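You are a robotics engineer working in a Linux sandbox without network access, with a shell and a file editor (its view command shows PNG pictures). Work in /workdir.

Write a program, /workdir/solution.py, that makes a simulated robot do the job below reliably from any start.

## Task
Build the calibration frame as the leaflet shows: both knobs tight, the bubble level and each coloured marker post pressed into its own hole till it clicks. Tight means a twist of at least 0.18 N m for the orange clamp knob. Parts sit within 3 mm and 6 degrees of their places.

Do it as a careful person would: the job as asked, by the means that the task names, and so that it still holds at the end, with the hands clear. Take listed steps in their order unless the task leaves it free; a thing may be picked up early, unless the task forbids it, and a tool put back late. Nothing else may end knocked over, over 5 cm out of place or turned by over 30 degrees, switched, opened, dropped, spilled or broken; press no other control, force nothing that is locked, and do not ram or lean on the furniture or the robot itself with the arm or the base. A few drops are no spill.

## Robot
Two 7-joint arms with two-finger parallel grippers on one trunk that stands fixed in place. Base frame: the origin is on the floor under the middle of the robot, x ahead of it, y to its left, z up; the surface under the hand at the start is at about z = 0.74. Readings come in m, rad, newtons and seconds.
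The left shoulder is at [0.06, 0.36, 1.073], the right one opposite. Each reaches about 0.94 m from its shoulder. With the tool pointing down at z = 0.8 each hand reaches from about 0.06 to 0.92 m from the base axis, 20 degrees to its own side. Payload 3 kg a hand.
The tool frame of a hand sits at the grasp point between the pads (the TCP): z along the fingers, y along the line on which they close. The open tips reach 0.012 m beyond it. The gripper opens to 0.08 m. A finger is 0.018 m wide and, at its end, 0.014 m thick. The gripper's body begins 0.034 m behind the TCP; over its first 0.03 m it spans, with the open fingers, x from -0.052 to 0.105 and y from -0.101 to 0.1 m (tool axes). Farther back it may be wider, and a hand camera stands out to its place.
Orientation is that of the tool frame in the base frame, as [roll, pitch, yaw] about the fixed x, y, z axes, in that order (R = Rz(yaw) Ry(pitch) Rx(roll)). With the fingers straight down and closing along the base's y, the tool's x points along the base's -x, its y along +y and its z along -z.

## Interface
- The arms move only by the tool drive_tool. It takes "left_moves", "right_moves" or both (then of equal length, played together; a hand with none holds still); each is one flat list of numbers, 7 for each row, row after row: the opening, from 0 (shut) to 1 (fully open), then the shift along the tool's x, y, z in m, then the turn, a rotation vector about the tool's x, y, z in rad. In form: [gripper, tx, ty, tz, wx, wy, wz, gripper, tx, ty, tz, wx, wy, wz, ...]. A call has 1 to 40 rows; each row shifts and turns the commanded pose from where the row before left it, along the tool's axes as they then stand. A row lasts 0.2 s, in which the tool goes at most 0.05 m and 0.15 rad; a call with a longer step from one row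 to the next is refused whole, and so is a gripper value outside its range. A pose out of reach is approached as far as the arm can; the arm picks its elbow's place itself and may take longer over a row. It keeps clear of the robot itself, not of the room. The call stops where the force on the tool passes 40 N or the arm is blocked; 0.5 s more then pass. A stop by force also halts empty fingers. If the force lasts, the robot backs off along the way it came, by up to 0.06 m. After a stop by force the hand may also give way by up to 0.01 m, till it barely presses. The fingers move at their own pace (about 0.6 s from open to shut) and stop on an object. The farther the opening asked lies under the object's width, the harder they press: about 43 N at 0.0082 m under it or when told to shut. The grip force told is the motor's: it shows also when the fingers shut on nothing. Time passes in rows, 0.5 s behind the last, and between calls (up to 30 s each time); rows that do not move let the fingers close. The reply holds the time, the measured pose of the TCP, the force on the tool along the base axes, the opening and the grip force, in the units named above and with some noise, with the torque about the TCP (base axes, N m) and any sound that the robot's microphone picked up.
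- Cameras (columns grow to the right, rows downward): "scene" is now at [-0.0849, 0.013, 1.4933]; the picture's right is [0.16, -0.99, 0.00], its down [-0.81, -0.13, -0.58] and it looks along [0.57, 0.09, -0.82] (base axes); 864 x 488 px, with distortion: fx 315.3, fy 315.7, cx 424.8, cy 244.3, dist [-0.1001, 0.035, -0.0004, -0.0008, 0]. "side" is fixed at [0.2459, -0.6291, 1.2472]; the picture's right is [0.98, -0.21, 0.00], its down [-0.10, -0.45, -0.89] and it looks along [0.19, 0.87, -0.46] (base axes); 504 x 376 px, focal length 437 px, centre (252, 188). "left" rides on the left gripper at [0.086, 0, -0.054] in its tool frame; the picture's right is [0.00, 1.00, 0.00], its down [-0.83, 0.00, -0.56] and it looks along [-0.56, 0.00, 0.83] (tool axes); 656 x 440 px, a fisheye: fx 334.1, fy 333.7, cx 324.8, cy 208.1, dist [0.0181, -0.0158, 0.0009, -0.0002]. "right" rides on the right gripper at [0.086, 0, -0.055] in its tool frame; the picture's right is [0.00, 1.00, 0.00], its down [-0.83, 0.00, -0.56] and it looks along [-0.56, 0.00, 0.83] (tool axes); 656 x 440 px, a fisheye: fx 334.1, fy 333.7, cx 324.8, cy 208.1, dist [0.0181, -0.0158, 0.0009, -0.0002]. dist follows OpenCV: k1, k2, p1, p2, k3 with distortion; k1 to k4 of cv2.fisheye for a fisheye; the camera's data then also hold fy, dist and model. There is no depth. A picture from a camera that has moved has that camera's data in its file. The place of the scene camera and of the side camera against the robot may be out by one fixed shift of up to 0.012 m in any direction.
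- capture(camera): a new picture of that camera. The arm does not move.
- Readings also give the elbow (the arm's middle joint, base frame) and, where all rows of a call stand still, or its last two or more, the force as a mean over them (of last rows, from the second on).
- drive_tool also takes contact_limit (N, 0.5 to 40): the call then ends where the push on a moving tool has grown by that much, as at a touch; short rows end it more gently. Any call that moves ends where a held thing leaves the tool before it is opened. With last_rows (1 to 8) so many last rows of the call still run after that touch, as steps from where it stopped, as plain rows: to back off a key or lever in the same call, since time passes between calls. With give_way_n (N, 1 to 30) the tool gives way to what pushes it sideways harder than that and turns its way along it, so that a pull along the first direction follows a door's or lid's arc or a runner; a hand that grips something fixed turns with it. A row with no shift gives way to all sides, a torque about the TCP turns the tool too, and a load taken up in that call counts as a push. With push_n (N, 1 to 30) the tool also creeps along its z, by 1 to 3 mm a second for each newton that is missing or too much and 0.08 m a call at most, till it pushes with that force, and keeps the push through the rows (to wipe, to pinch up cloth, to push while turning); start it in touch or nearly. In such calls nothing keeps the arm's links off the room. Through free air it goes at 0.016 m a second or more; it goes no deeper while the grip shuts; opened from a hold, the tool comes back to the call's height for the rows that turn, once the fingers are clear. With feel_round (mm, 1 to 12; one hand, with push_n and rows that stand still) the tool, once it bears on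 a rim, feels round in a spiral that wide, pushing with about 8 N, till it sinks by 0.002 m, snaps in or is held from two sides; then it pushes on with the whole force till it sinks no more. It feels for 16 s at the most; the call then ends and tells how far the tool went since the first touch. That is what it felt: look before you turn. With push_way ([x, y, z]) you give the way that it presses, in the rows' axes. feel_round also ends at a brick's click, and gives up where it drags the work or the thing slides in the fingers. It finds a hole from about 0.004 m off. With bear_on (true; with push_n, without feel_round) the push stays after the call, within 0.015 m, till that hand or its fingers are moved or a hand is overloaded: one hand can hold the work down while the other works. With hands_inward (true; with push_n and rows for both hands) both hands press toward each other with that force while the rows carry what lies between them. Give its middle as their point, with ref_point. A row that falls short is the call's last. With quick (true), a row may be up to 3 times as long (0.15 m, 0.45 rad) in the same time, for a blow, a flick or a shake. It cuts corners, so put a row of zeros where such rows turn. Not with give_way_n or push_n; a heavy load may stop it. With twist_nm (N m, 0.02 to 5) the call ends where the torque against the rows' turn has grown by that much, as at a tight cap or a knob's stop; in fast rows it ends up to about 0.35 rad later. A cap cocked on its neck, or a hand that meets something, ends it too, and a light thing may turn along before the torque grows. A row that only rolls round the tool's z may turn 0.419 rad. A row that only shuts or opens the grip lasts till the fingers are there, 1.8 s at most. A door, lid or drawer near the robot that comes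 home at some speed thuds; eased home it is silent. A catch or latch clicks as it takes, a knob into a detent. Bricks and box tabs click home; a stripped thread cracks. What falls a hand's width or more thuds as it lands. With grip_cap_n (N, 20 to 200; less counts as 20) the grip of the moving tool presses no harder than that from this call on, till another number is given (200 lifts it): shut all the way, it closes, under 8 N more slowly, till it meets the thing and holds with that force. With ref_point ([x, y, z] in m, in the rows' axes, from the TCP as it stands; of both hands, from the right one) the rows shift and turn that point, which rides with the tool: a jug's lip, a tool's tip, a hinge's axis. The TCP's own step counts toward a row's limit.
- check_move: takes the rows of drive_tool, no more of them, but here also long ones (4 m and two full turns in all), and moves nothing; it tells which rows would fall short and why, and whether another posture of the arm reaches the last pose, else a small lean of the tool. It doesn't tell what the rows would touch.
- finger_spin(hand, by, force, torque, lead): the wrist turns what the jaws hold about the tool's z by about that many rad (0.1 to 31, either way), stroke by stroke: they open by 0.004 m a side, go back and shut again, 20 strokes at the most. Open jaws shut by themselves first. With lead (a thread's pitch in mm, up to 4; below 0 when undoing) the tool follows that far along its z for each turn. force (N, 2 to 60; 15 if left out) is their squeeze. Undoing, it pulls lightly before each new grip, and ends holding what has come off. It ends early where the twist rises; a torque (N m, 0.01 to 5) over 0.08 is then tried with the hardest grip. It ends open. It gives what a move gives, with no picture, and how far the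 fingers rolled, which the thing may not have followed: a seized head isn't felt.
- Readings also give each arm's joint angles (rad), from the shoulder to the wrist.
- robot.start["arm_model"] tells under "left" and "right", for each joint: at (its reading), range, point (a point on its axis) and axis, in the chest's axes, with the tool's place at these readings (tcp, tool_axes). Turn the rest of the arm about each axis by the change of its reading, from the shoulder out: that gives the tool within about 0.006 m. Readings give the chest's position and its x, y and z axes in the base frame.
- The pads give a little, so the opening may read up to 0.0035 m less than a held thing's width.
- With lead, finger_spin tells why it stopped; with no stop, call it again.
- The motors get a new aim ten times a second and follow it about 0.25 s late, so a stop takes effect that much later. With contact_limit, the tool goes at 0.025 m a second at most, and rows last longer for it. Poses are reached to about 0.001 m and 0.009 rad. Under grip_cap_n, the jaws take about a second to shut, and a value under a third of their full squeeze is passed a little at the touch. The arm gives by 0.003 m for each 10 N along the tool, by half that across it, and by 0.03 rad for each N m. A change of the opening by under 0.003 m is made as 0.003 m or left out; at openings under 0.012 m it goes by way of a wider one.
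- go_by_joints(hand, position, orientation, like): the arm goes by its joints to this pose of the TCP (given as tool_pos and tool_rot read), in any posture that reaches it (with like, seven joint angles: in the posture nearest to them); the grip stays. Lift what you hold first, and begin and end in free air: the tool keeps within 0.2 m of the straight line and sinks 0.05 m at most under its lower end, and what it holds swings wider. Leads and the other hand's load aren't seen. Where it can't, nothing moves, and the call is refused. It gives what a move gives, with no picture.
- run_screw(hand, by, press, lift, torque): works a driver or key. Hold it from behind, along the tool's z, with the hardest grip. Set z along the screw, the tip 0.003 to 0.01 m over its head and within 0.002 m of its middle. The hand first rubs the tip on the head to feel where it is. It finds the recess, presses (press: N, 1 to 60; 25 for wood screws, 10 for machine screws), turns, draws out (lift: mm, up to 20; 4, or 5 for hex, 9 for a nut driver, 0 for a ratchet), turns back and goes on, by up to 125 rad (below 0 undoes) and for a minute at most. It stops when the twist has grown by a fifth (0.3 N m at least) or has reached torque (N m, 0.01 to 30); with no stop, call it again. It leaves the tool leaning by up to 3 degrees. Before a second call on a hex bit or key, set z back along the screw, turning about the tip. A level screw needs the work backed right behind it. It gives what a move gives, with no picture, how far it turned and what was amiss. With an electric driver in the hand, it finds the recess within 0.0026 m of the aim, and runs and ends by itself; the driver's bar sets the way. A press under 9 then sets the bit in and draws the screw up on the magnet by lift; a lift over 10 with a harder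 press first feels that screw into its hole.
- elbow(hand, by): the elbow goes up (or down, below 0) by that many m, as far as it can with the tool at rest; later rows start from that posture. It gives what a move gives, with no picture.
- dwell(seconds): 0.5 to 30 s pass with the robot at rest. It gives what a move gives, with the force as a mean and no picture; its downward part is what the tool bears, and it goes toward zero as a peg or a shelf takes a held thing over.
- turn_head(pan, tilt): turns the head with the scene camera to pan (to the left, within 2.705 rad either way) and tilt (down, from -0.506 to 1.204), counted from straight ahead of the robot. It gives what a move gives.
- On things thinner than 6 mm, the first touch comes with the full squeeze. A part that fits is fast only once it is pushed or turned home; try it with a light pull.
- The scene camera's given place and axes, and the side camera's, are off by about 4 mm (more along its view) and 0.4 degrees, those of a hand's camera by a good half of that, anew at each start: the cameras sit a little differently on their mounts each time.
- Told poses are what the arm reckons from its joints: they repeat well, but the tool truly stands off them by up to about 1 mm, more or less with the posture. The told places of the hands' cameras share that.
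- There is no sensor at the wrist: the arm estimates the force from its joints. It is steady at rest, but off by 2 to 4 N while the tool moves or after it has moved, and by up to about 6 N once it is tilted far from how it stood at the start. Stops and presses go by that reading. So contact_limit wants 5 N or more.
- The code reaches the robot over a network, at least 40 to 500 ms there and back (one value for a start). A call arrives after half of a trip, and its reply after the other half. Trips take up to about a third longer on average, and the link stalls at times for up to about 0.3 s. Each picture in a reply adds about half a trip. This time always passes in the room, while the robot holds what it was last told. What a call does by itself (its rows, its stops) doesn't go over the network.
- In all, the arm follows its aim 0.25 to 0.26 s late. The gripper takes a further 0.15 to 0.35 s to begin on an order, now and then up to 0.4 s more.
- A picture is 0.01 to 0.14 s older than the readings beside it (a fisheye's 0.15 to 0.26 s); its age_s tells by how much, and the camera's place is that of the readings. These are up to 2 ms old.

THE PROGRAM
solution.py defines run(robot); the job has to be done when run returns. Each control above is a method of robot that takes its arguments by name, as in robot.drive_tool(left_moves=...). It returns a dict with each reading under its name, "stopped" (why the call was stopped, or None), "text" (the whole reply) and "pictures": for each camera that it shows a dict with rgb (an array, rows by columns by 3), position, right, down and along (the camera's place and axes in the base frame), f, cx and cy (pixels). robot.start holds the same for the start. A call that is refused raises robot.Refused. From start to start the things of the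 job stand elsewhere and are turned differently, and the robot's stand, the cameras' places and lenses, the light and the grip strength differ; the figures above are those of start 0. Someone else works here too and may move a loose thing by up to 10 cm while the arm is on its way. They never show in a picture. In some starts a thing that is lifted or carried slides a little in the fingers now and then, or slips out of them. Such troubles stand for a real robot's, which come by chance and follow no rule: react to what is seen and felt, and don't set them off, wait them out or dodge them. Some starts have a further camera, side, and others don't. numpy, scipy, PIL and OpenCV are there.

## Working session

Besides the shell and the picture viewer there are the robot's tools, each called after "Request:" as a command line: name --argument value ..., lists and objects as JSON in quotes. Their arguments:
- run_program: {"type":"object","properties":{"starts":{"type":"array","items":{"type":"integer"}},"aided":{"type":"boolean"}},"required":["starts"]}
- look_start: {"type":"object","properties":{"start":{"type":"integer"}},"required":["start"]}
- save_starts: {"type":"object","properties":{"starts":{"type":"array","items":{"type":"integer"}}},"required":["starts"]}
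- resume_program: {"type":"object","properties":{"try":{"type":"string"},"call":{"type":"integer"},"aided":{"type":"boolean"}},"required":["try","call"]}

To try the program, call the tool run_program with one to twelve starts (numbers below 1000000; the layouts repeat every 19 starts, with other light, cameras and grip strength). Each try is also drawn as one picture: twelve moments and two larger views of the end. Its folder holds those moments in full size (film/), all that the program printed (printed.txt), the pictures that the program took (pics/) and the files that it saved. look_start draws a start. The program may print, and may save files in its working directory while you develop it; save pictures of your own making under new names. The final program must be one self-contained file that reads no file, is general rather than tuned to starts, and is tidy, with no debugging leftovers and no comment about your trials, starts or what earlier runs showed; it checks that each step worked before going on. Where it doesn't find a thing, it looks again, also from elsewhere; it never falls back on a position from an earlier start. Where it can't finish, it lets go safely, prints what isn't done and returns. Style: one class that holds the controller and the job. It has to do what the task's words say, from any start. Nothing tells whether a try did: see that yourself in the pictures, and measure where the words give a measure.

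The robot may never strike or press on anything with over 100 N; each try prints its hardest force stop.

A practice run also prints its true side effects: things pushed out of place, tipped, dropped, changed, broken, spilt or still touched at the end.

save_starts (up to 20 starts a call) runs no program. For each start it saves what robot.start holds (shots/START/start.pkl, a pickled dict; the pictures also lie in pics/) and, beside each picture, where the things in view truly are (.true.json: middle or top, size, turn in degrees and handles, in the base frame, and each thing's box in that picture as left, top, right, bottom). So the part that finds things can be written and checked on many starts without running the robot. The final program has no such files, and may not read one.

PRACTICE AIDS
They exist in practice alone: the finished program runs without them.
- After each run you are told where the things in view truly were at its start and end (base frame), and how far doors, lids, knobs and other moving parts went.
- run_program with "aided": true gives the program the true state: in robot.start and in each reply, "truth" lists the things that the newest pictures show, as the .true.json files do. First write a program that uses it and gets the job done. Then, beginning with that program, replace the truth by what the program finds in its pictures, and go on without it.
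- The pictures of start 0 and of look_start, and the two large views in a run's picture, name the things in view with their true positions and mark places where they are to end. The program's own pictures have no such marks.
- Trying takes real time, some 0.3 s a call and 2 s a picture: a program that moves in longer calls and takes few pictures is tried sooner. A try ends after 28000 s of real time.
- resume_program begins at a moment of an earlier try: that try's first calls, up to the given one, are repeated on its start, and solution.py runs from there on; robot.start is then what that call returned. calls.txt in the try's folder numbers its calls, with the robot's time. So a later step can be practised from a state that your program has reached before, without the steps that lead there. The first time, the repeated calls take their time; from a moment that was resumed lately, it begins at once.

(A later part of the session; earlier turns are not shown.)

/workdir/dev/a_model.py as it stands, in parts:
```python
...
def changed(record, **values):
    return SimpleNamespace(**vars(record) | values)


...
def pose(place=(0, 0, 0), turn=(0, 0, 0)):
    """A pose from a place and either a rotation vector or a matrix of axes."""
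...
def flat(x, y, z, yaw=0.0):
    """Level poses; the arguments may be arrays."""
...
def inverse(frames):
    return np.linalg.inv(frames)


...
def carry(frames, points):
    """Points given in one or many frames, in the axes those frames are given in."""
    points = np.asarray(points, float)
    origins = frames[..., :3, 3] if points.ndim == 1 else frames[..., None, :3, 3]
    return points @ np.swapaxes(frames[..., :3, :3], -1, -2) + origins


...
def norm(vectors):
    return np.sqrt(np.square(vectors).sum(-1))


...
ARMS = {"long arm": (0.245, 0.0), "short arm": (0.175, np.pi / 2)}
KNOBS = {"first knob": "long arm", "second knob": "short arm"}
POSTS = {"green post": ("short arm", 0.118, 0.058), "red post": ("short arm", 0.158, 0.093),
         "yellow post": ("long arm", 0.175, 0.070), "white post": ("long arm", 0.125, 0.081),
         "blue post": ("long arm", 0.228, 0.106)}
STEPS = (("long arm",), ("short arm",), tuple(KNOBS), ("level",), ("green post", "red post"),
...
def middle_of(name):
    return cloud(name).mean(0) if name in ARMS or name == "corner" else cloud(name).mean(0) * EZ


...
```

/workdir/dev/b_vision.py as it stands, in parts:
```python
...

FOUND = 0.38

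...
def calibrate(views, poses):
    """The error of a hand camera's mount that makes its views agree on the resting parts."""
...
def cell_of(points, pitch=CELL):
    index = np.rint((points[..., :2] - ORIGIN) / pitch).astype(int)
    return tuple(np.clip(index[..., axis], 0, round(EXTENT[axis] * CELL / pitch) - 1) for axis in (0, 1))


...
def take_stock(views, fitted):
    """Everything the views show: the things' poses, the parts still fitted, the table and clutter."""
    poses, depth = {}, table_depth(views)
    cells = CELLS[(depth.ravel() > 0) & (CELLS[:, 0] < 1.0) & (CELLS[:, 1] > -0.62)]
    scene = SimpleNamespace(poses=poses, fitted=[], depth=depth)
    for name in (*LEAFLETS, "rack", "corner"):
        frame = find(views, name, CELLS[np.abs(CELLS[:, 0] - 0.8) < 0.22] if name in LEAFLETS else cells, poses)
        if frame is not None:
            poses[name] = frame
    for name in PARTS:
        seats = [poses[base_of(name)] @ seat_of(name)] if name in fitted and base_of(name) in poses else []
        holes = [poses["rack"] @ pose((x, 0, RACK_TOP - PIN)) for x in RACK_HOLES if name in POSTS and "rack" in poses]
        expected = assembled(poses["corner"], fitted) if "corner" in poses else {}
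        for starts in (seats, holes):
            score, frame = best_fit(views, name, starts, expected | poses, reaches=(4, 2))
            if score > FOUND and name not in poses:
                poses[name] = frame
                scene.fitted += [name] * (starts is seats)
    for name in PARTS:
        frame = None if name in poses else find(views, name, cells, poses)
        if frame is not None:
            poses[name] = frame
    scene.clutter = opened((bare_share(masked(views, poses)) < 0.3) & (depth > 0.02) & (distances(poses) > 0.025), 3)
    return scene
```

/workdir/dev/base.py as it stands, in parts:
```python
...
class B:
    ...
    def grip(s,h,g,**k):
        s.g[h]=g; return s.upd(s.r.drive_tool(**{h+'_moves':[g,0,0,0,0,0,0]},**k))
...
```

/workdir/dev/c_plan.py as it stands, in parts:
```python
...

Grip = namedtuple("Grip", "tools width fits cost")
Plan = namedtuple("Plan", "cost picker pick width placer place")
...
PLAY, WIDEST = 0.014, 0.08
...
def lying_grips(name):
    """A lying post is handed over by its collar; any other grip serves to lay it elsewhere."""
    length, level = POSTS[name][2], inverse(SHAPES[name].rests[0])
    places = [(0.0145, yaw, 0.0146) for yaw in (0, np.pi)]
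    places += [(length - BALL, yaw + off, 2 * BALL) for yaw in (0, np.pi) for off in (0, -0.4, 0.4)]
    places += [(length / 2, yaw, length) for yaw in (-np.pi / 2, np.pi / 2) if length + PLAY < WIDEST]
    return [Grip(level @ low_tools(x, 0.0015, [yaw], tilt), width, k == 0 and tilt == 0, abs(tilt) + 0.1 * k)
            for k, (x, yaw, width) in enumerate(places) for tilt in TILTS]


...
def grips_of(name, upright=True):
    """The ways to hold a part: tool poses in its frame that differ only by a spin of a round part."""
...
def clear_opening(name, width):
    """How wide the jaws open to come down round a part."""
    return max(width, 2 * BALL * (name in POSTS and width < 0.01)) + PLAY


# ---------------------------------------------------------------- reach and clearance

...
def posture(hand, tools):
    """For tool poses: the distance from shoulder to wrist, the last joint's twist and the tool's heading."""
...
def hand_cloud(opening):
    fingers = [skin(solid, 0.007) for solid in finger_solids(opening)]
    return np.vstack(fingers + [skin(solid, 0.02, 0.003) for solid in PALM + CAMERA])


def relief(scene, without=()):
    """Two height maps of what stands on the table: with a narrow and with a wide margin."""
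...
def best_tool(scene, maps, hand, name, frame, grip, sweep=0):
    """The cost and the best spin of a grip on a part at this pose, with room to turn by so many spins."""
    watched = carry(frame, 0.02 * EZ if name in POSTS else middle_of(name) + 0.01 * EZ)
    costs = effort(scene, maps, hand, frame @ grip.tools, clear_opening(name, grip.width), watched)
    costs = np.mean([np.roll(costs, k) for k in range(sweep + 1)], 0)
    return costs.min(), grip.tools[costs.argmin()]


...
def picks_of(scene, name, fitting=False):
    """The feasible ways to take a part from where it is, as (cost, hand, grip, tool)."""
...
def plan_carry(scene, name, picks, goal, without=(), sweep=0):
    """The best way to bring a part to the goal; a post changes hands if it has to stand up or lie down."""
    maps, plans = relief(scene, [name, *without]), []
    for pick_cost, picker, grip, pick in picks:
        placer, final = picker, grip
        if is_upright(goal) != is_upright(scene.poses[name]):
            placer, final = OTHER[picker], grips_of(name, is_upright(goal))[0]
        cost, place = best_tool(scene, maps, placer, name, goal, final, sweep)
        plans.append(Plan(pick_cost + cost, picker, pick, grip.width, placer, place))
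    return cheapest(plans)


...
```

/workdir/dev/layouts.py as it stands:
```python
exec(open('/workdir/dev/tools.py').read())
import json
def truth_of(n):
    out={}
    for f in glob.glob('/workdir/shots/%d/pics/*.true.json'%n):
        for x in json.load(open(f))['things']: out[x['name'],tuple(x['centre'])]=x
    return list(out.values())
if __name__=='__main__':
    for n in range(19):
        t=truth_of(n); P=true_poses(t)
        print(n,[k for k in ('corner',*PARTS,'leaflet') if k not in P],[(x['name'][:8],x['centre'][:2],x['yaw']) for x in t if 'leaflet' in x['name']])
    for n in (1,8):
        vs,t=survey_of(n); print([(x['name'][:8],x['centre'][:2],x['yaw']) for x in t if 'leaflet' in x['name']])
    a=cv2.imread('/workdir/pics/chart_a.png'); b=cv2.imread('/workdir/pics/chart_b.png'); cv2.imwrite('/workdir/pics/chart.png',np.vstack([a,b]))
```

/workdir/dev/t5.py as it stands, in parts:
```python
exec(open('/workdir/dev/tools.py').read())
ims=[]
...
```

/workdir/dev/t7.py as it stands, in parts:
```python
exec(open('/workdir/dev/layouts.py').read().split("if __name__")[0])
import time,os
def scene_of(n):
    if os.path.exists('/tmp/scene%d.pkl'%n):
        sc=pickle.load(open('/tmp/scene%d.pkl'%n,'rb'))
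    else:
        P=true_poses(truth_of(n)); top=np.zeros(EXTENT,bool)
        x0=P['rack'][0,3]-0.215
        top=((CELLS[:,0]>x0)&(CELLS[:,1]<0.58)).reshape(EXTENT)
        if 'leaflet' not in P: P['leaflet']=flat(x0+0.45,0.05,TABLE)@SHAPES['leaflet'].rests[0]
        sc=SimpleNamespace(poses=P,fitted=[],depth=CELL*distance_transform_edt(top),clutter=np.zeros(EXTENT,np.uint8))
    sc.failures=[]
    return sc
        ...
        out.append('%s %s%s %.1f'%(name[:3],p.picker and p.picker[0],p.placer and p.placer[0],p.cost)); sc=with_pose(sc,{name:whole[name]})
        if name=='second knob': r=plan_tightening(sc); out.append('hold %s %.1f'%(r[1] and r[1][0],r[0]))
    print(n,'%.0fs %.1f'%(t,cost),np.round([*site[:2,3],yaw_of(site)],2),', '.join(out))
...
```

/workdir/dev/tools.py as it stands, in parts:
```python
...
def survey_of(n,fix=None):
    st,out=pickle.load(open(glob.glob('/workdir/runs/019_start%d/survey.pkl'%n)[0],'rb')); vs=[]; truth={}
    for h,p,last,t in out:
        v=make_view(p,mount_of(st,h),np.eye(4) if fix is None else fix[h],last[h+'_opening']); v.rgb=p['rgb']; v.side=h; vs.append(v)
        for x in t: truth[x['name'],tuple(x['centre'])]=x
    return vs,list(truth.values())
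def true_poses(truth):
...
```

```bash
cd /workdir; python - <<'E'
s=open('dev/b_vision.py').read()
s=s.replace("if score > FOUND and name not in poses:","if score > EXPECTED and name not in poses:").replace("FOUND = 0.38","FOUND, EXPECTED = 0.4, 0.27")
open('dev/b_vision.py','w').write(s)
E
cat > dev/t6.py <<'E'
exec(open('/workdir/dev/tools.py').read())
import time
_bf=best_fit; log={}
def best_fit(views,name,starts,others,**k):
    r=_bf(views,name,starts,others,**k)
    if r[0]: log.setdefault(name,[]).append(round(float(r[0]),2))
    if name=='white post' and len(starts)==5: log['holes']=[round(float(_bf(views,name,[s],others,**k)[0]),2) for s in starts]
    return r
for n in map(int,sys.argv[2:]):
    vs,truth=survey_of(n); P=true_poses(truth); t=time.time()
    sc=take_stock(vs,[])
    for h in HANDS: calibrate([v for v in vs if v.side==h],{k:f for k,f in sc.poses.items() if k in ('corner',*ARMS,*KNOBS,'level','rack')})
    log.clear(); sc=take_stock(vs,[]); F=sc.poses; t=time.time()-t
    if norm(P['first knob'][:3,3]-F['first knob'][:3,3])>0.02: P['first knob'],P['second knob']=P['second knob'],P['first knob']
    print(n,'%.0fs'%t,' '.join('%s%s%s'%(k[:3],str(log.get(k)).replace(' ','').replace('0.','.'),'' if k not in F else '?' if k not in P else '%.0f'%(1000*norm((carry(F[k],middle_of(k))-carry(P[k],middle_of(k)))))) for k in SHAPES if 'leaf' not in k),log['holes'])
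    pickle.dump(sc,open('/tmp/scene%d.pkl'%n,'wb'))
E
python dev/t6.py a 0 1 2 3 4 5 > /tmp/a.txt & python dev/t6.py b 6 7 8 9 10 11 > /tmp/b.txt; wait; cat /tmp/a.txt /tmp/b.txt
cat > dev/t8.py <<'E'
exec(open('/workdir/dev/t7.py').read().split("if __name__")[0])
for n in range(19):
    sc=scene_of(n); out=[]
    for name in ('corner',*PARTS):
        s2=changed(sc,poses={k:v for k,v in sc.poses.items() if k not in PARTS[:PARTS.index(name) if name in PARTS else 0]})
        a=list(picks_of(s2,name)); f=[x for x in a if x[2].fits]
        if not f: out.append('%s %s any:%d'%(name,np.round(carry(sc.poses[name],middle_of(name))[:2],2),len(a)))
    print(n,out)
E
python dev/t8.py
```

```text
0 35s cor[.88]1 lev[.97]2 rac[.88]2 lon[.83]1 sho[.87]1 fir[.98]2 sec[.97]2 gre[.0,.84]2 red[.86]1 yel[.02,.82]2 whi[.6]1 blu[.79]1 [0.01, 0.01, 0.01, 0.21, 0.6]
1 34s cor[.82]1 lev[.97]1 rac[.85]1 lon[.87]1 sho[.88]1 fir[.98]2 sec[.98]1 gre[.0,.88]3 red[.83]1 yel[.02,.81]1 whi[.53]1 blu[.88]1 [0.01, 0.01, 0.01, 0.16, 0.53]
2 32s cor[.86]2 lev[.98]2 rac[.9]1 lon[.77]1 sho[.87]2 fir[.98]2 sec[.97]1 gre[.0,.73]1 red[.85]1 yel[.01,.84]2 whi[.65]2 blu[.9]2 [0.01, 0.02, 0.01, 0.15, 0.65]
3 34s cor[.9]1 lev[.97]0 rac[.84]1 lon[.81]1 sho[.86]0 fir[.98]1 sec[.98]1 gre[.0,.75]4 red[.89]1 yel[.01,.76]2 whi[.68]1 blu[.89]1 [0.01, 0.01, 0.01, 0.21, 0.68]
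4 32s cor[.95]1 lev[.97]1 rac[.9]1 lon[.9]1 sho[.9]1 fir[.98]0 sec[.98]1 gre[.0,.6]2 red[.85]1 yel[.01,.83]0 whi[.68]1 blu[.87]1 [0.01, 0.01, 0.01, 0.19, 0.68]
5 34s cor[.91]1 lev[.88]1 rac[.88]1 lon[.78]0 sho[.86]1 fir[.98]1 sec[.98]1 gre[.0,.86]0 red[.83]1 yel[.02,.81]0 whi[.67]1 blu[.81]1 [0.01, 0.0, 0.01, 0.16, 0.67]
6 32s cor[.95]1 lev[.98]1 rac[.89]1 lon[.72]2 sho[.88]1 fir[.98]1 sec[.98]1 gre[.0,.87]1 red[.86]1 yel[.0,.78]1 whi[.65]1 blu[.93]1 [0.01, 0.01, 0.04, 0.17, 0.65]
7 35s cor[.92]2 lev[.9]2 rac[.92]1 lon[.84]1 sho[.89]2 fir[.98]1 sec[.98]2 gre[.0,.93]2 red[.8]1 yel[.01,.84]1 whi[.67]2 blu[.86]2 [0.01, 0.01, 0.01, 0.16, 0.67]
8 36s cor[.87]2 lev[.97]1 rac[.89]1 lon[.81]1 sho[.76]1 fir[.98]1 sec[.98]0 gre[.0,.86]0 red[.8]1 yel[.01,.83]1 whi[.55]2 blu[.83]2 [0.01, 0.01, 0.01, 0.15, 0.55]
9 36s cor[.94]1 lev[.97]1 rac[.86]1 lon[.7]1 sho[.74]1 fir[.95]1 sec[.9]1 gre[.0,.79]1 red[.82]1 yel[.02,.82]1 whi[.53]1 blu[.83]1 [0.53, 0.15, 0.02, 0.03, 0.02]
10 32s cor[.96]1 lev[.98]0 rac[.86]1 lon[.78]0 sho[.89]1 fir[.98]1 sec[.97]1 gre[.0,.88]1 red[.84]1 yel[.02,.68]1 whi[.68]1 blu[.87]1 [0.68, 0.16, 0.01, 0.0, 0.01]
11 34s cor[.91]1 lev[.98]1 rac[.89]1 lon[.85]1 sho[.88]0 fir[.99]1 sec[.97]2 gre[.0,.88]2 red[.82]1 yel[.02,.8]0 whi[.65]1 blu[.91]1 [0.65, 0.18, 0.01, 0.01, 0.01]Traceback (most recent call last):
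  File "/workdir/dev/t8.py", line 1, in <module>
    exec(open('/workdir/dev/t7.py').read().split("if __name__")[0])
    ~~~~^^^^^^^^^^^^^^^^^^^^^^^^^^^^^^^^^^^^^^^^^^^^^^^^^^^^^^^^^^^
  File "<string>", line 1
    exec(open('/workdir/dev/layouts.py').read().split("
                                                      ^
SyntaxError: unterminated string literal (detected at line 1)
```

```bash
cd /workdir; sed -i "1s/.*/exec(open('\/workdir\/dev\/t7.py').read().rsplit('if __name__',1)[0])/" dev/t8.py; python dev/t8.py
```

```text
0 ['level [ 0.56 -0.13] any:7', 'yellow post [ 0.47 -0.09] any:24']
1 ['green post [ 0.76 -0.22] any:5']
2 ['level [ 0.83 -0.16] any:5']
3 ['level [0.79 0.05] any:8', 'yellow post [ 0.76 -0.09] any:0']
4 ['green post [ 0.83 -0.32] any:4']
5 ['second knob [ 0.57 -0.12] any:6']
6 ['second knob [ 0.82 -0.1 ] any:5', 'green post [0.84 0.05] any:3']
7 []
8 ['green post [ 0.64 -0.08] any:17']
9 ['first knob [ 0.83 -0.04] any:7', 'level [ 0.8  -0.22] any:3', 'green post [ 0.67 -0.35] any:18', 'yellow post [ 0.81 -0.11] any:15']
10 ['yellow post [ 0.74 -0.26] any:0']
11 ['green post [0.79 0.02] any:18']
12 []
13 ['green post [ 0.65 -0.24] any:4', 'yellow post [ 0.83 -0.18] any:1']
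14 ['yellow post [ 0.77 -0.08] any:6']
15 ['green post [ 0.58 -0.19] any:7']
16 ['green post [ 0.63 -0.06] any:47']
17 ['yellow post [ 0.66 -0.1 ] any:4']
18 ['second knob [ 0.78 -0.02] any:10', 'level [ 0.5  -0.27] any:5', 'yellow post [ 0.66 -0.19] any:0']
```

```bash
cd /workdir; python - <<'E'
s=open('dev/c_plan.py').read()
s=s.replace("if length + PLAY < WIDEST]","if length < WIDEST - 0.008]")
s=s.replace("    return max(width, 2 * BALL * (name in POSTS and width < 0.01)) + PLAY","    return min(max(width, 2 * BALL * (name in POSTS and width < 0.01)) + PLAY, WIDEST)")
open('dev/c_plan.py','w').write(s)
E
python dev/t8.py | grep "any:[0-3]'"; python dev/t7.py a 0 1 2 3 4 5 6 7 8 9 > /tmp/a.txt & python dev/t7.py b 10 11 12 13 14 15 16 17 18 > /tmp/b.txt; wait; cat /tmp/a.txt /tmp/b.txt;  python -c "
import cv2,numpy as np
cv2.imwrite('pics/chart.png',np.vstack([cv2.imread('pics/sitesa.png'),cv2.imread('pics/sitesb.png')]))"
```

```text
3 ['level [0.79 0.05] any:8', 'yellow post [ 0.76 -0.09] any:0']
6 ['second knob [ 0.82 -0.1 ] any:5', 'green post [0.84 0.05] any:3']
9 ['first knob [ 0.83 -0.04] any:7', 'level [ 0.8  -0.22] any:3', 'green post [ 0.67 -0.35] any:18', 'yellow post [ 0.81 -0.11] any:20']
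13 ['green post [ 0.65 -0.24] any:4', 'yellow post [ 0.83 -0.18] any:1']
18 ['second knob [ 0.78 -0.02] any:10', 'level [ 0.5  -0.27] any:5', 'yellow post [ 0.66 -0.19] any:0']
0 3s 13.9 [0.56 0.01 1.83] cor l 0.8, lon ll 0.0, sho ll 0.2, fir ll 0.2, sec ll 0.0, hold l 1.4, ASIDE level r 3.3, lev ll 1.5, gre lr 0.3, red rr 0.0, ASIDE yellow r 4.3, yel rl 0.1, blu ll 0.6, whi rr 0.5
1 3s 9.9 [ 0.47  0.09 -1.05] cor l 0.0, lon ll 0.3, sho ll 0.1, fir rr 0.1, sec rr 0.4, hold r 1.1, lev ll 1.5, ASIDE green  r 3.5, gre rl 0.4, red rr 1.2, yel lr 1.0, blu rr 0.0, whi rr 0.0
2 3s 11.9 [ 0.64 -0.03  2.09] cor l 0.1, lon ll 0.0, sho ll 0.6, fir ll 0.8, sec ll 0.2, hold l 1.2, ASIDE level r 3.0, lev rr 1.5, gre rl 0.3, red rr 0.0, yel rl 2.1, blu rr 0.6, whi rr 0.3
3 NONE
4 3s 10.3 [ 0.52  0.07 -1.57] cor l 0.1, lon ll 0.5, sho ll 0.3, fir rr 0.0, sec rr 0.3, hold r 1.1, lev ll 2.9, ASIDE green  r 4.4, gre lr 0.3, red rr 0.5, yel rl 0.4, blu rr 0.0, whi rr 0.0
5 3s 14.6 [0.55 0.16 1.83] cor l 0.0, lon ll 1.5, sho ll 0.1, fir ll 0.0, ASIDE second r 1.2, sec ll 0.1, hold l 2.8, lev ll 1.5, gre rl 0.2, red rr 0.4, yel rl 0.7, blu ll 1.1, whi ll 1.7
6 3s 17.6 [ 0.55  0.18 -1.31] cor l 0.0, lon ll 0.2, sho ll 1.3, fir rr 0.4, ASIDE second r 2.2, sec ll 0.0, hold r 1.1, lev ll 1.5, ASIDE green  l 5.3, gre rl 1.6, red ll 3.1, yel rl 1.6, blu rr 0.0, whi rr 0.2
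7 2s 9.3 [ 0.62  0.12 -2.36] cor l 0.1, lon ll 0.4, sho ll 0.0, fir ll 0.2, sec ll 0.0, hold r 2.0, lev rr 1.9, gre rl 1.9, red rr 0.8, yel rl 1.8, blu rr 0.0, whi rr 0.1
8 2s 11.3 [0.62 0.04 1.83] cor l 0.1, lon ll 0.0, sho ll 0.2, fir ll 0.2, sec ll 0.0, hold l 1.6, lev ll 1.6, ASIDE green  r 2.4, gre rl 0.1, red rr 0.0, yel rl 1.3, blu ll 1.7, whi rr 0.6
9 3s 22.6 [ 0.68 -0.    2.09] cor l 0.3, lon ll 1.6, sho ll 0.4, ASIDE first  r 3.6, fir rr 0.2, sec rr 0.0, hold l 1.3, ASIDE level r 4.7, lev rr 1.5, ASIDE green  r 2.3, gre rl 0.5, red rr 0.0, ASIDE yellow r 2.3, yel rl 0.3, blu rr 0.9, whi rr 0.4
10 3s 8.8 [ 0.68 -0.05  2.09] cor r 0.1, lon ll 0.0, sho ll 0.5, fir rr 0.0, sec rr 0.0, hold l 1.2, lev rr 1.5, gre rl 0.5, red rr 0.0, ASIDE yellow r 3.1, yel rl 0.0, blu rr 0.5, whi rr 0.2
11 2s 16.4 [ 0.56  0.18 -1.57] ASIDE yellow r 2.8, cor l 0.1, lon ll 0.5, sho ll 0.7, fir ll 0.0, sec ll 0.2, hold r 1.1, lev ll 1.9, ASIDE green  l 1.8, gre rl 0.0, red ll 3.4, yel rl 0.3, blu rr 0.0, whi rr 0.2
12 3s 8.4 [0.55 0.01 1.57] cor l 0.0, lon ll 0.2, sho ll 0.2, fir ll 0.0, sec rr 0.1, hold l 1.4, lev rr 3.1, gre lr 1.6, red rr 0.1, yel lr 0.7, blu ll 0.4, whi rr 0.5
13 2s 14.3 [ 0.5   0.21 -1.57] cor l 0.3, lon ll 1.0, sho ll 0.4, fir ll 0.0, sec ll 0.1, hold r 1.1, lev ll 1.5, ASIDE green  r 2.4, gre rl 0.0, red ll 1.3, ASIDE yellow r 5.4, yel rl 0.1, blu rr 0.0, whi rr 0.3
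14 2s 15.5 [ 0.5   0.15 -1.57] ASIDE second l 2.2, cor l 0.4, lon ll 0.0, sho ll 0.0, fir ll 0.1, sec ll 0.0, hold r 2.6, lev ll 1.5, gre lr 1.0, red ll 1.3, ASIDE yellow r 0.9, yel lr 0.0, blu rr 0.0, whi rr 0.1
15 2s 15.9 [0.7  0.01 1.57] cor l 1.7, lon ll 1.5, sho ll 0.1, fir ll 0.1, sec ll 0.0, hold l 2.8, lev ll 1.5, ASIDE green  r 1.6, gre lr 0.1, red rr 0.1, yel rl 1.9, blu ll 0.4, whi ll 1.1
16 3s 8.4 [ 0.58  0.18 -2.09] cor l 0.1, lon ll 0.6, sho ll 0.0, fir ll 0.0, sec ll 0.0, hold r 1.1, lev ll 1.5, ASIDE green  r 0.5, gre rl 0.0, red ll 0.6, yel rl 0.1, blu rr 0.0, whi rr 0.2
17 3s 9.0 [ 0.59 -0.11  1.57] cor r 0.0, lon ll 0.6, sho ll 0.5, fir rr 0.0, sec rr 0.0, hold l 1.1, lev rr 1.5, gre lr 0.6, red rr 0.0, ASIDE yellow r 1.7, yel rl 0.1, blu rr 0.4, whi rr 0.1
18 NONE
```

View /workdir/pics/chart.png

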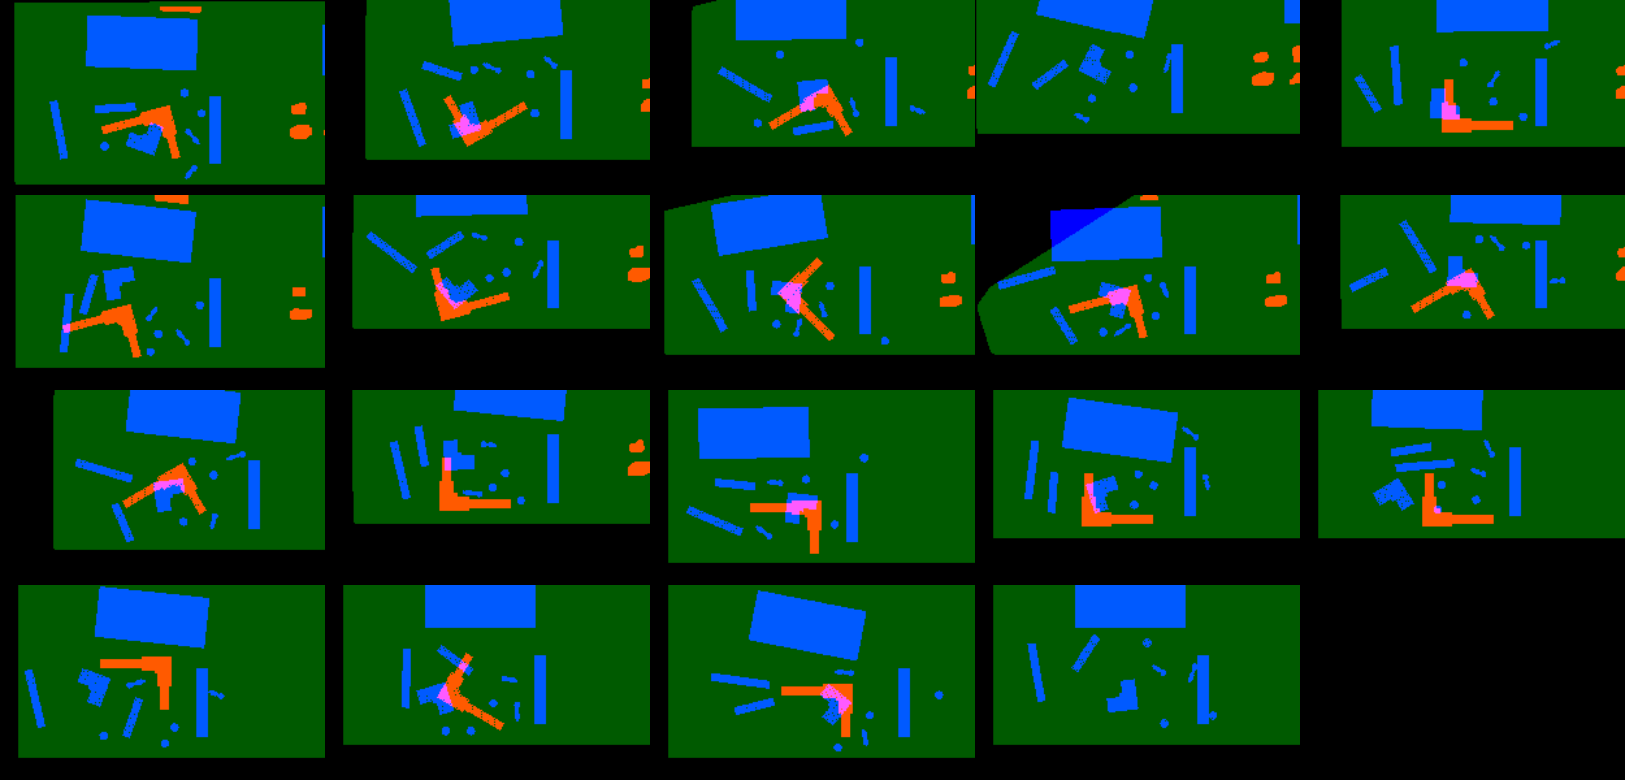

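```bash
cd /workdir; cat > dev/t9.py <<'E'
exec(open('/workdir/dev/t7.py').read().rsplit('if __name__',1)[0])
for n,name in ((3,'yellow post'),(18,'yellow post'),(10,'yellow post'),(13,'yellow post'),(13,'green post'),(17,'yellow post'),(1,'green post')):
    sc=scene_of(n); b=sc.poses['blue post'][:3,3]; f=sc.poses[name]; L=POSTS[name][2]
    print(n,name,'blue',b.round(3),'pin',(1000*(carry(f,0*EZ)-b)).round(0),'ball',(1000*(carry(f,(L-BALL)*EZ)-b)).round(0))
    gone=PARTS[:PARTS.index(name)]
    for extra in ((),('blue post',),('white post',),('blue post','white post')):
        s2=changed(sc,poses={k:v for k,v in sc.poses.items() if k not in gone+extra}); G=grips_of(name,False)
        print('   ',extra,[(h[0],[k for k,x in enumerate(G) if x is g][0],round(float(c),1)) for c,h,g,t in picks_of(s2,name)][:14])
E
python dev/t9.py
```

```text
3 yellow post blue [ 0.743 -0.13   0.745] pin [-22.  46.   2.] ball [36. 30.  5.]
    () []
    ('blue post',) []
    ('white post',) []
    ('blue post', 'white post') []
18 yellow post blue [ 0.643 -0.23   0.744] pin [-16.  51.   3.] ball [41. 32.  5.]
    () []
    ('blue post',) []
    ('white post',) []
    ('blue post', 'white post') []
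10 yellow post blue [ 0.643 -0.329  0.745] pin [ 90. 102.   2.] ball [108.  44.   5.]
    () [('r', 49, 3.5), ('r', 54, 2.4), ('r', 55, 2.9), ('r', 56, 2.7)]
    ('blue post',) [('r', 49, 3.5), ('r', 54, 0.9), ('r', 55, 2.9), ('r', 56, 2.7)]
    ('white post',) [('r', 49, 3.5), ('r', 54, 2.4), ('r', 55, 2.9), ('r', 56, 2.7)]
    ('blue post', 'white post') [('r', 19, 2.9), ('r', 21, 3.0), ('r', 23, 3.2), ('r', 38, 2.4), ('r', 40, 2.5), ('r', 45, 2.8), ('r', 47, 3.0), ('r', 49, 3.5), ('r', 51, 2.3), ('r', 54, 0.9), ('r', 55, 2.9), ('r', 56, 1.2)]
13 yellow post blue [ 0.693 -0.18   0.744] pin [158.  27.   3.] ball [123. -23.   5.]
    () [('r', 29, 3.7)]
    ('blue post',) [('r', 29, 3.7)]
    ('white post',) [('r', 29, 3.7), ('r', 30, 3.4), ('r', 42, 3.6), ('r', 44, 3.1), ('r', 46, 3.0)]
    ('blue post', 'white post') [('r', 29, 3.7), ('r', 30, 3.4), ('r', 32, 2.3), ('r', 34, 2.4), ('r', 42, 3.6), ('r', 44, 3.1), ('r', 46, 3.0)]
13 green post blue [ 0.693 -0.18   0.744] pin [-77. -70.   3.] ball [-30. -59.   5.]
    () [('r', 51, 1.8), ('r', 53, 2.1), ('r', 56, 2.7), ('r', 58, 1.4)]
    ('blue post',) [('r', 3, 2.0), ('r', 12, 1.7), ('r', 13, 2.0), ('r', 18, 1.8), ('r', 19, 2.1), ('r', 20, 2.1), ('r', 30, 2.7), ('r', 32, 3.0), ('r', 36, 2.4), ('r', 37, 2.7), ('r', 38, 2.7), ('r', 51, 1.8), ('r', 53, 2.1), ('r', 56, 2.7)]
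    ('white post',) [('r', 51, 1.8), ('r', 53, 2.1), ('r', 54, 2.4), ('r', 56, 1.2), ('r', 58, 1.4)]
    ('blue post', 'white post') [('r', 3, 2.0), ('r', 5, 3.0), ('r', 12, 1.7), ('r', 13, 2.0), ('r', 15, 2.2), ('r', 18, 1.8), ('r', 19, 2.1), ('r', 20, 2.1), ('r', 21, 2.4), ('r', 23, 4.4), ('r', 27, 2.4), ('r', 30, 2.7), ('r', 32, 3.0), ('r', 36, 2.4)]
17 yellow post blue [ 0.593 -0.33   0.744] pin [ 72. 264.   3.] ball [ 65. 204.   5.]
    () [('l', 19, 4.3), ('l', 38, 5.6), ('r', 38, 2.4), ('r', 40, 2.5), ('l', 49, 3.1), ('r', 49, 2.8), ('l', 51, 1.8), ('r', 51, 1.5), ('l', 54, 2.1), ('r', 54, 1.0), ('r', 55, 2.7), ('l', 56, 3.1), ('r', 56, 2.7)]
    ('blue post',) [('l', 19, 4.3), ('l', 38, 5.6), ('r', 38, 2.4), ('r', 40, 2.5), ('l', 49, 3.1), ('r', 49, 2.8), ('l', 51, 1.8), ('r', 51, 1.5), ('l', 54, 2.1), ('r', 54, 1.0), ('r', 55, 2.7), ('l', 56, 3.1), ('r', 56, 2.7)]
    ('white post',) [('l', 19, 4.3), ('l', 38, 5.6), ('r', 38, 2.4), ('r', 40, 2.5), ('l', 49, 3.1), ('r', 49, 2.8), ('l', 51, 1.8), ('r', 51, 1.5), ('l', 54, 2.1), ('r', 54, 1.0), ('r', 55, 2.7), ('l', 56, 3.1), ('r', 56, 2.7)]
    ('blue post', 'white post') [('l', 19, 4.3), ('l', 38, 5.6), ('r', 38, 2.4), ('r', 40, 2.5), ('l', 49, 3.1), ('r', 49, 2.8), ('l', 51, 1.8), ('r', 51, 1.5), ('l', 54, 2.1), ('r', 54, 1.0), ('r', 55, 2.7), ('l', 56, 3.1), ('r', 56, 2.7)]
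1 green post blue [ 0.643 -0.281  0.745] pin [135.  83.   2.] ball [103.  47.   5.]
    () [('r', 7, 3.1), ('r', 20, 3.6), ('r', 42, 2.2), ('r', 43, 2.5), ('r', 45, 2.1)]
    ('blue post',) [('r', 7, 3.1), ('r', 20, 3.6), ('r', 42, 2.2), ('r', 43, 2.5), ('r', 45, 2.1)]
    ('white post',) [('r', 6, 0.1), ('r', 7, 1.6), ('r', 8, 0.4), ('r', 20, 3.6), ('r', 30, 0.5), ('r', 31, 0.9), ('r', 32, 0.8), ('r', 37, 2.9), ('r', 42, 0.7), ('r', 43, 1.0), ('r', 45, 2.1), ('r', 48, 2.4), ('r', 49, 2.6), ('r', 50, 3.0)]
    ('blue post', 'white post') [('r', 6, 0.1), ('r', 7, 1.6), ('r', 8, 0.4), ('r', 20, 3.6), ('r', 30, 0.5), ('r', 31, 0.9), ('r', 32, 0.8), ('r', 36, 0.6), ('r', 37, 1.4), ('r', 38, 0.9), ('r', 42, 0.7), ('r', 43, 1.0), ('r', 44, 1.0), ('r', 45, 2.1)]
```

```bash
cd /workdir; python - <<'E'
s=open('dev/c_plan.py').read()
a=s.index("Grip = namedtuple"); b=s.index("# ---------------------------------------------------------------- reach")
s=s[:a]+'''Grip = namedtuple("Grip", "tools width opening fits cost")
Plan = namedtuple("Plan", "cost picker grip pick placer place")

DOWN = pose(turn=np.pi * EY)
SPINS = np.arange(24) * np.pi / 12
TILTS = (0.0, 0.26, -0.26, 0.52, -0.44, 0.78)
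STROKE_SPINS = 4
PLAY, WIDEST = 0.014, 0.08
NO_PLAN = Plan(np.inf, None, None, None, None, None)


def low_tools(x, floor, yaws, tilt):
    """Tool poses that pinch above x with the fingertips at the floor's height."""
    height = floor + 0.004 * np.cos(tilt) + 0.009 * abs(np.sin(tilt))
    return flat(x, 0, height, yaws) @ DOWN @ pose(turn=tilt * EY) @ pose(-0.008 * EZ)


def lying_grips(name):
    """A lying post is handed over by its collar. Its ball, ends and pin serve to lay it elsewhere."""
    length, level = POSTS[name][2], inverse(SHAPES[name].rests[0])
    places = [(0.0145, 0, 0.0146, play, TILTS, cost) for play, cost in ((PLAY, 0), (0.008, 1))]
    places += [(length - BALL, off, 2 * BALL, PLAY, TILTS, 1) for off in (0, -0.4, 0.4)]
    places += [(length / 2, np.pi / 2, length, min(PLAY, WIDEST - length), TILTS, 1.5)] * (length < WIDEST - 0.008)
    places += [(0, off, 0.0056, 0.008, TILTS[:3], 4) for off in (0, -0.25, 0.25)]
    return [Grip(level @ low_tools(x, 0.0015, [yaw + flip], tilt), width, width + play,
                 x == 0.0145 and flip == tilt == 0, cost + abs(tilt))
            for x, yaw, width, play, tilts, cost in places for flip in (0, np.pi) for tilt in tilts]


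def upright_grips(name):
    """An upright post is held by its stem under the ball, or by the ball if the stem is too short."""
    ball_height = POSTS[name][2] - BALL
    height, width, tilts = ball_height - 0.021, 0.008, TILTS[:5]
    if height - 0.0085 < COLLAR:
        height, width, tilts = ball_height, 2 * BALL, TILTS[:1]
    return [Grip(flat(0, 0, height, SPINS) @ DOWN @ pose(turn=tilt * EY) @ pose(-0.0035 * EZ),
                 width, 2 * BALL + PLAY, True, 4 * abs(tilt)) for tilt in tilts]


@lru_cache(None)
def grips_of(name, upright=True):
    """The ways to hold a part; a grip's tool poses, in the part's frame, differ by spins of a round part."""
    if name in POSTS:
        return upright_grips(name) if upright else lying_grips(name)
    if name == "corner":
        return [Grip(low_tools(0, PLATE + 0.0012, [yaw], tilt), 0.037, 0.037 + PLAY, True, 8 * abs(tilt))
                for yaw in (-np.pi / 4, 3 * np.pi / 4) for tilt in TILTS[:4]]
    if name in ARMS:
        return [Grip(low_tools(x, PLATE + 0.0012, [yaw], tilt), 0.026, 0.026 + PLAY, x < 0.09 and tilt < 0.6, 3 * abs(tilt))
                for x in (0.078, 0.125) for yaw in (0, np.pi) for tilt in TILTS]
    floor, width = (0.0135, 0.026) if name == "level" else (0.0025, 0.0274)
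    return [Grip(low_tools(0, 0.0025 if tilt else floor, SPINS, tilt), width, width + PLAY, tilt == 0, abs(tilt))
            for tilt in TILTS]


def is_upright(frame):
    return frame[2, 2] > 0.7


'''+s[b:]
s=s.replace("clear_opening(name, grip.width)","grip.opening")
s=s.replace("Plan(pick_cost + cost, picker, pick, grip.width, placer, place)","Plan(pick_cost + cost, picker, grip, pick, placer, place)")
open('dev/c_plan.py','w').write(s)
E
python dev/t9.py | grep -A1 post.blue | cut -c1-250;  python dev/t7.py a 3 18
```

```text
3 yellow post blue [ 0.743 -0.13   0.745] pin [-22.  46.   2.] ball [36. 30.  5.]
    () [('l', 74, 6.6), ('r', 74, 5.9)]
--
18 yellow post blue [ 0.643 -0.23   0.744] pin [-16.  51.   3.] ball [41. 32.  5.]
    () []
--
10 yellow post blue [ 0.643 -0.329  0.745] pin [ 90. 102.   2.] ball [108.  44.   5.]
    () [('r', 60, 3.0), ('r', 61, 3.5), ('r', 62, 3.3), ('r', 67, 4.2), ('r', 86, 6.2), ('r', 88, 5.8)]
--
13 yellow post blue [ 0.693 -0.18   0.744] pin [158.  27.   3.] ball [123. -23.   5.]
    () [('r', 53, 4.3)]
--
13 green post blue [ 0.693 -0.18   0.744] pin [-77. -70.   3.] ball [-30. -59.   5.]
    () [('r', 62, 3.3), ('r', 64, 2.0), ('r', 69, 2.5), ('r', 71, 2.8)]
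--
17 yellow post blue [ 0.593 -0.33   0.744] pin [ 72. 264.   3.] ball [ 65. 204.   5.]
    () [('l', 37, 5.0), ('l', 44, 6.0), ('r', 44, 2.8), ('r', 46, 2.9), ('l', 60, 2.7), ('r', 60, 1.6), ('r', 61, 3.3), ('l', 62, 3.7), ('r', 62, 3.3), ('l', 67, 3.8), ('r', 67, 3.5), ('l', 69, 2.5), ('r', 69, 2.2)]
--
1 green post blue [ 0.643 -0.281  0.745] pin [135.  83.   2.] ball [103.  47.   5.]
    () [('r', 7, 3.0), ('r', 19, 4.0), ('r', 38, 4.3), ('r', 54, 2.5), ('r', 55, 2.8), ('r', 57, 2.4), ('r', 76, 7.5), ('r', 87, 5.5), ('r', 89, 5.8)]
3 2s 23.1 [0.71 0.03 1.83] ASIDE first  l 1.3, cor l 0.1, lon ll 0.8, sho ll 0.1, fir ll 0.0, sec ll 0.1, hold l 3.0, ASIDE level l 3.9, lev ll 1.5, gre lr 0.0, red rr 0.0, ASIDE yellow r 7.0, yel rl 0.0, blu ll 3.0, whi rr 2.0
18 NONE
```

```bash
cd /workdir; cat > dev/t9.py <<'E'
exec(open('/workdir/dev/t7.py').read().rsplit('if __name__',1)[0])
for n,name in ((3,'yellow post'),(18,'yellow post')):
    sc=scene_of(n); b=sc.poses['blue post'][:3,3]; f=sc.poses[name]; L=POSTS[name][2]
    gone=PARTS[:PARTS.index(name)]
    s2=changed(sc,poses={k:v for k,v in sc.poses.items() if k not in gone}); G=grips_of(name,False); maps=relief(s2,[name])
    print(n,(1000*(sc.poses['rack'][:3,3]-b)).round())
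    for k,g in list(enumerate(G))[72:]:
        T=f@g.tools[0]; pts=carry(T,hand_cloud(g.opening)); d=maps[0][cell_of(pts,FINE)]-pts[:,2]; bad=hand_cloud(g.opening)[d>0]
        print(k,[np.round(posture(h,T)[:2],2).tolist() for h in HANDS],'fingers',(bad[:,2]>-0.03).sum(),'palm',(bad[:,2]<=-0.03).sum(),(1000*(pts[d>0][:1]-b)).round())
E
python dev/t9.py
```

```text
3 [-48.  -0.  -4.]
72 [[0.72, 1.11], [0.64, -1.45]] fingers 0 palm 11 [[-7. 11. 62.]]
73 [[0.77, 1.1], [0.68, -1.42]] fingers 0 palm 13 [[-10.   7.  41.]]
74 [[0.67, 1.14], [0.6, -1.52]] fingers 0 palm 0 []
75 [[0.72, -2.04], [0.64, 1.69]] fingers 0 palm 14 [[-7. 11. 62.]]
76 [[0.67, -2.0], [0.6, 1.62]] fingers 0 palm 1 [[52.  4. 78.]]
77 [[0.77, -2.05], [0.68, 1.72]] fingers 0 palm 14 [[-10.   7.  41.]]
78 [[0.72, 0.86], [0.64, -1.7]] fingers 0 palm 8 [[ -7.   4. 104.]]
79 [[0.77, 0.85], [0.67, -1.66]] fingers 0 palm 14 [[-3.  1. 56.]]
80 [[0.67, 0.86], [0.61, -1.78]] fingers 0 palm 3 [[-4. 10. 93.]]
81 [[0.72, -2.29], [0.64, 1.44]] fingers 0 palm 7 [[ -7.   4. 104.]]
82 [[0.67, -2.28], [0.61, 1.36]] fingers 0 palm 4 [[ 7.  6. 96.]]
83 [[0.77, -2.29], [0.67, 1.48]] fingers 0 palm 19 [[-3.  1. 56.]]
84 [[0.72, 1.36], [0.64, -1.2]] fingers 0 palm 7 [[ 1. -3. 62.]]
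85 [[0.76, 1.34], [0.69, -1.18]] fingers 1 palm 7 [[-1. 12. 41.]]
86 [[0.68, 1.41], [0.6, -1.25]] fingers 0 palm 5 [[-13.  -3.  57.]]
87 [[0.72, -1.79], [0.64, 1.94]] fingers 0 palm 7 [[ 1. -3. 62.]]
88 [[0.68, -1.73], [0.6, 1.89]] fingers 0 palm 5 [[-13.  -3.  57.]]
89 [[0.76, -1.81], [0.69, 1.96]] fingers 1 palm 7 [[-1. 12. 41.]]
18 [-48.   0.  -4.]
72 [[0.7, 1.21], [0.52, -1.43]] fingers 0 palm 7 [[-9. -2. 62.]]
73 [[0.75, 1.2], [0.56, -1.39]] fingers 0 palm 9 [[ 5. -7. 56.]]
74 [[0.66, 1.26], [0.48, -1.5]] fingers 0 palm 1 [[-14.  -1.  66.]]
75 [[0.7, -1.93], [0.52, 1.71]] fingers 0 palm 11 [[-9. -2. 62.]]
76 [[0.66, -1.88], [0.48, 1.64]] fingers 0 palm 3 [[-14.  -1.  66.]]
77 [[0.75, -1.94], [0.56, 1.75]] fingers 0 palm 8 [[-10.  -2.  61.]]
78 [[0.7, 0.96], [0.52, -1.68]] fingers 0 palm 8 [[ -4.   8. 105.]]
79 [[0.76, 0.96], [0.55, -1.63]] fingers 0 palm 13 [[ 0.  6. 56.]]
80 [[0.66, 0.98], [0.49, -1.77]] fingers 0 palm 1 [[ 7. 10. 64.]]
81 [[0.7, -2.18], [0.52, 1.46]] fingers 0 palm 8 [[ -4.   8. 105.]]
82 [[0.66, -2.16], [0.49, 1.37]] fingers 0 palm 4 [[10. 10. 97.]]
83 [[0.76, -2.18], [0.55, 1.52]] fingers 0 palm 19 [[ 0.  6. 56.]]
84 [[0.7, 1.46], [0.52, -1.18]] fingers 0 palm 6 [[ 4.  1. 62.]]
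85 [[0.75, 1.44], [0.57, -1.16]] fingers 0 palm 6 [[13.  0. 35.]]
86 [[0.67, 1.53], [0.48, -1.23]] fingers 0 palm 6 [[-13.   2.  69.]]
87 [[0.7, -1.68], [0.52, 1.96]] fingers 0 palm 6 [[-12.   2.  62.]]
88 [[0.67, -1.61], [0.48, 1.91]] fingers 0 palm 6 [[-13.   2.  69.]]
89 [[0.75, -1.7], [0.57, 1.99]] fingers 0 palm 6 [[-12.   2.  65.]]
```

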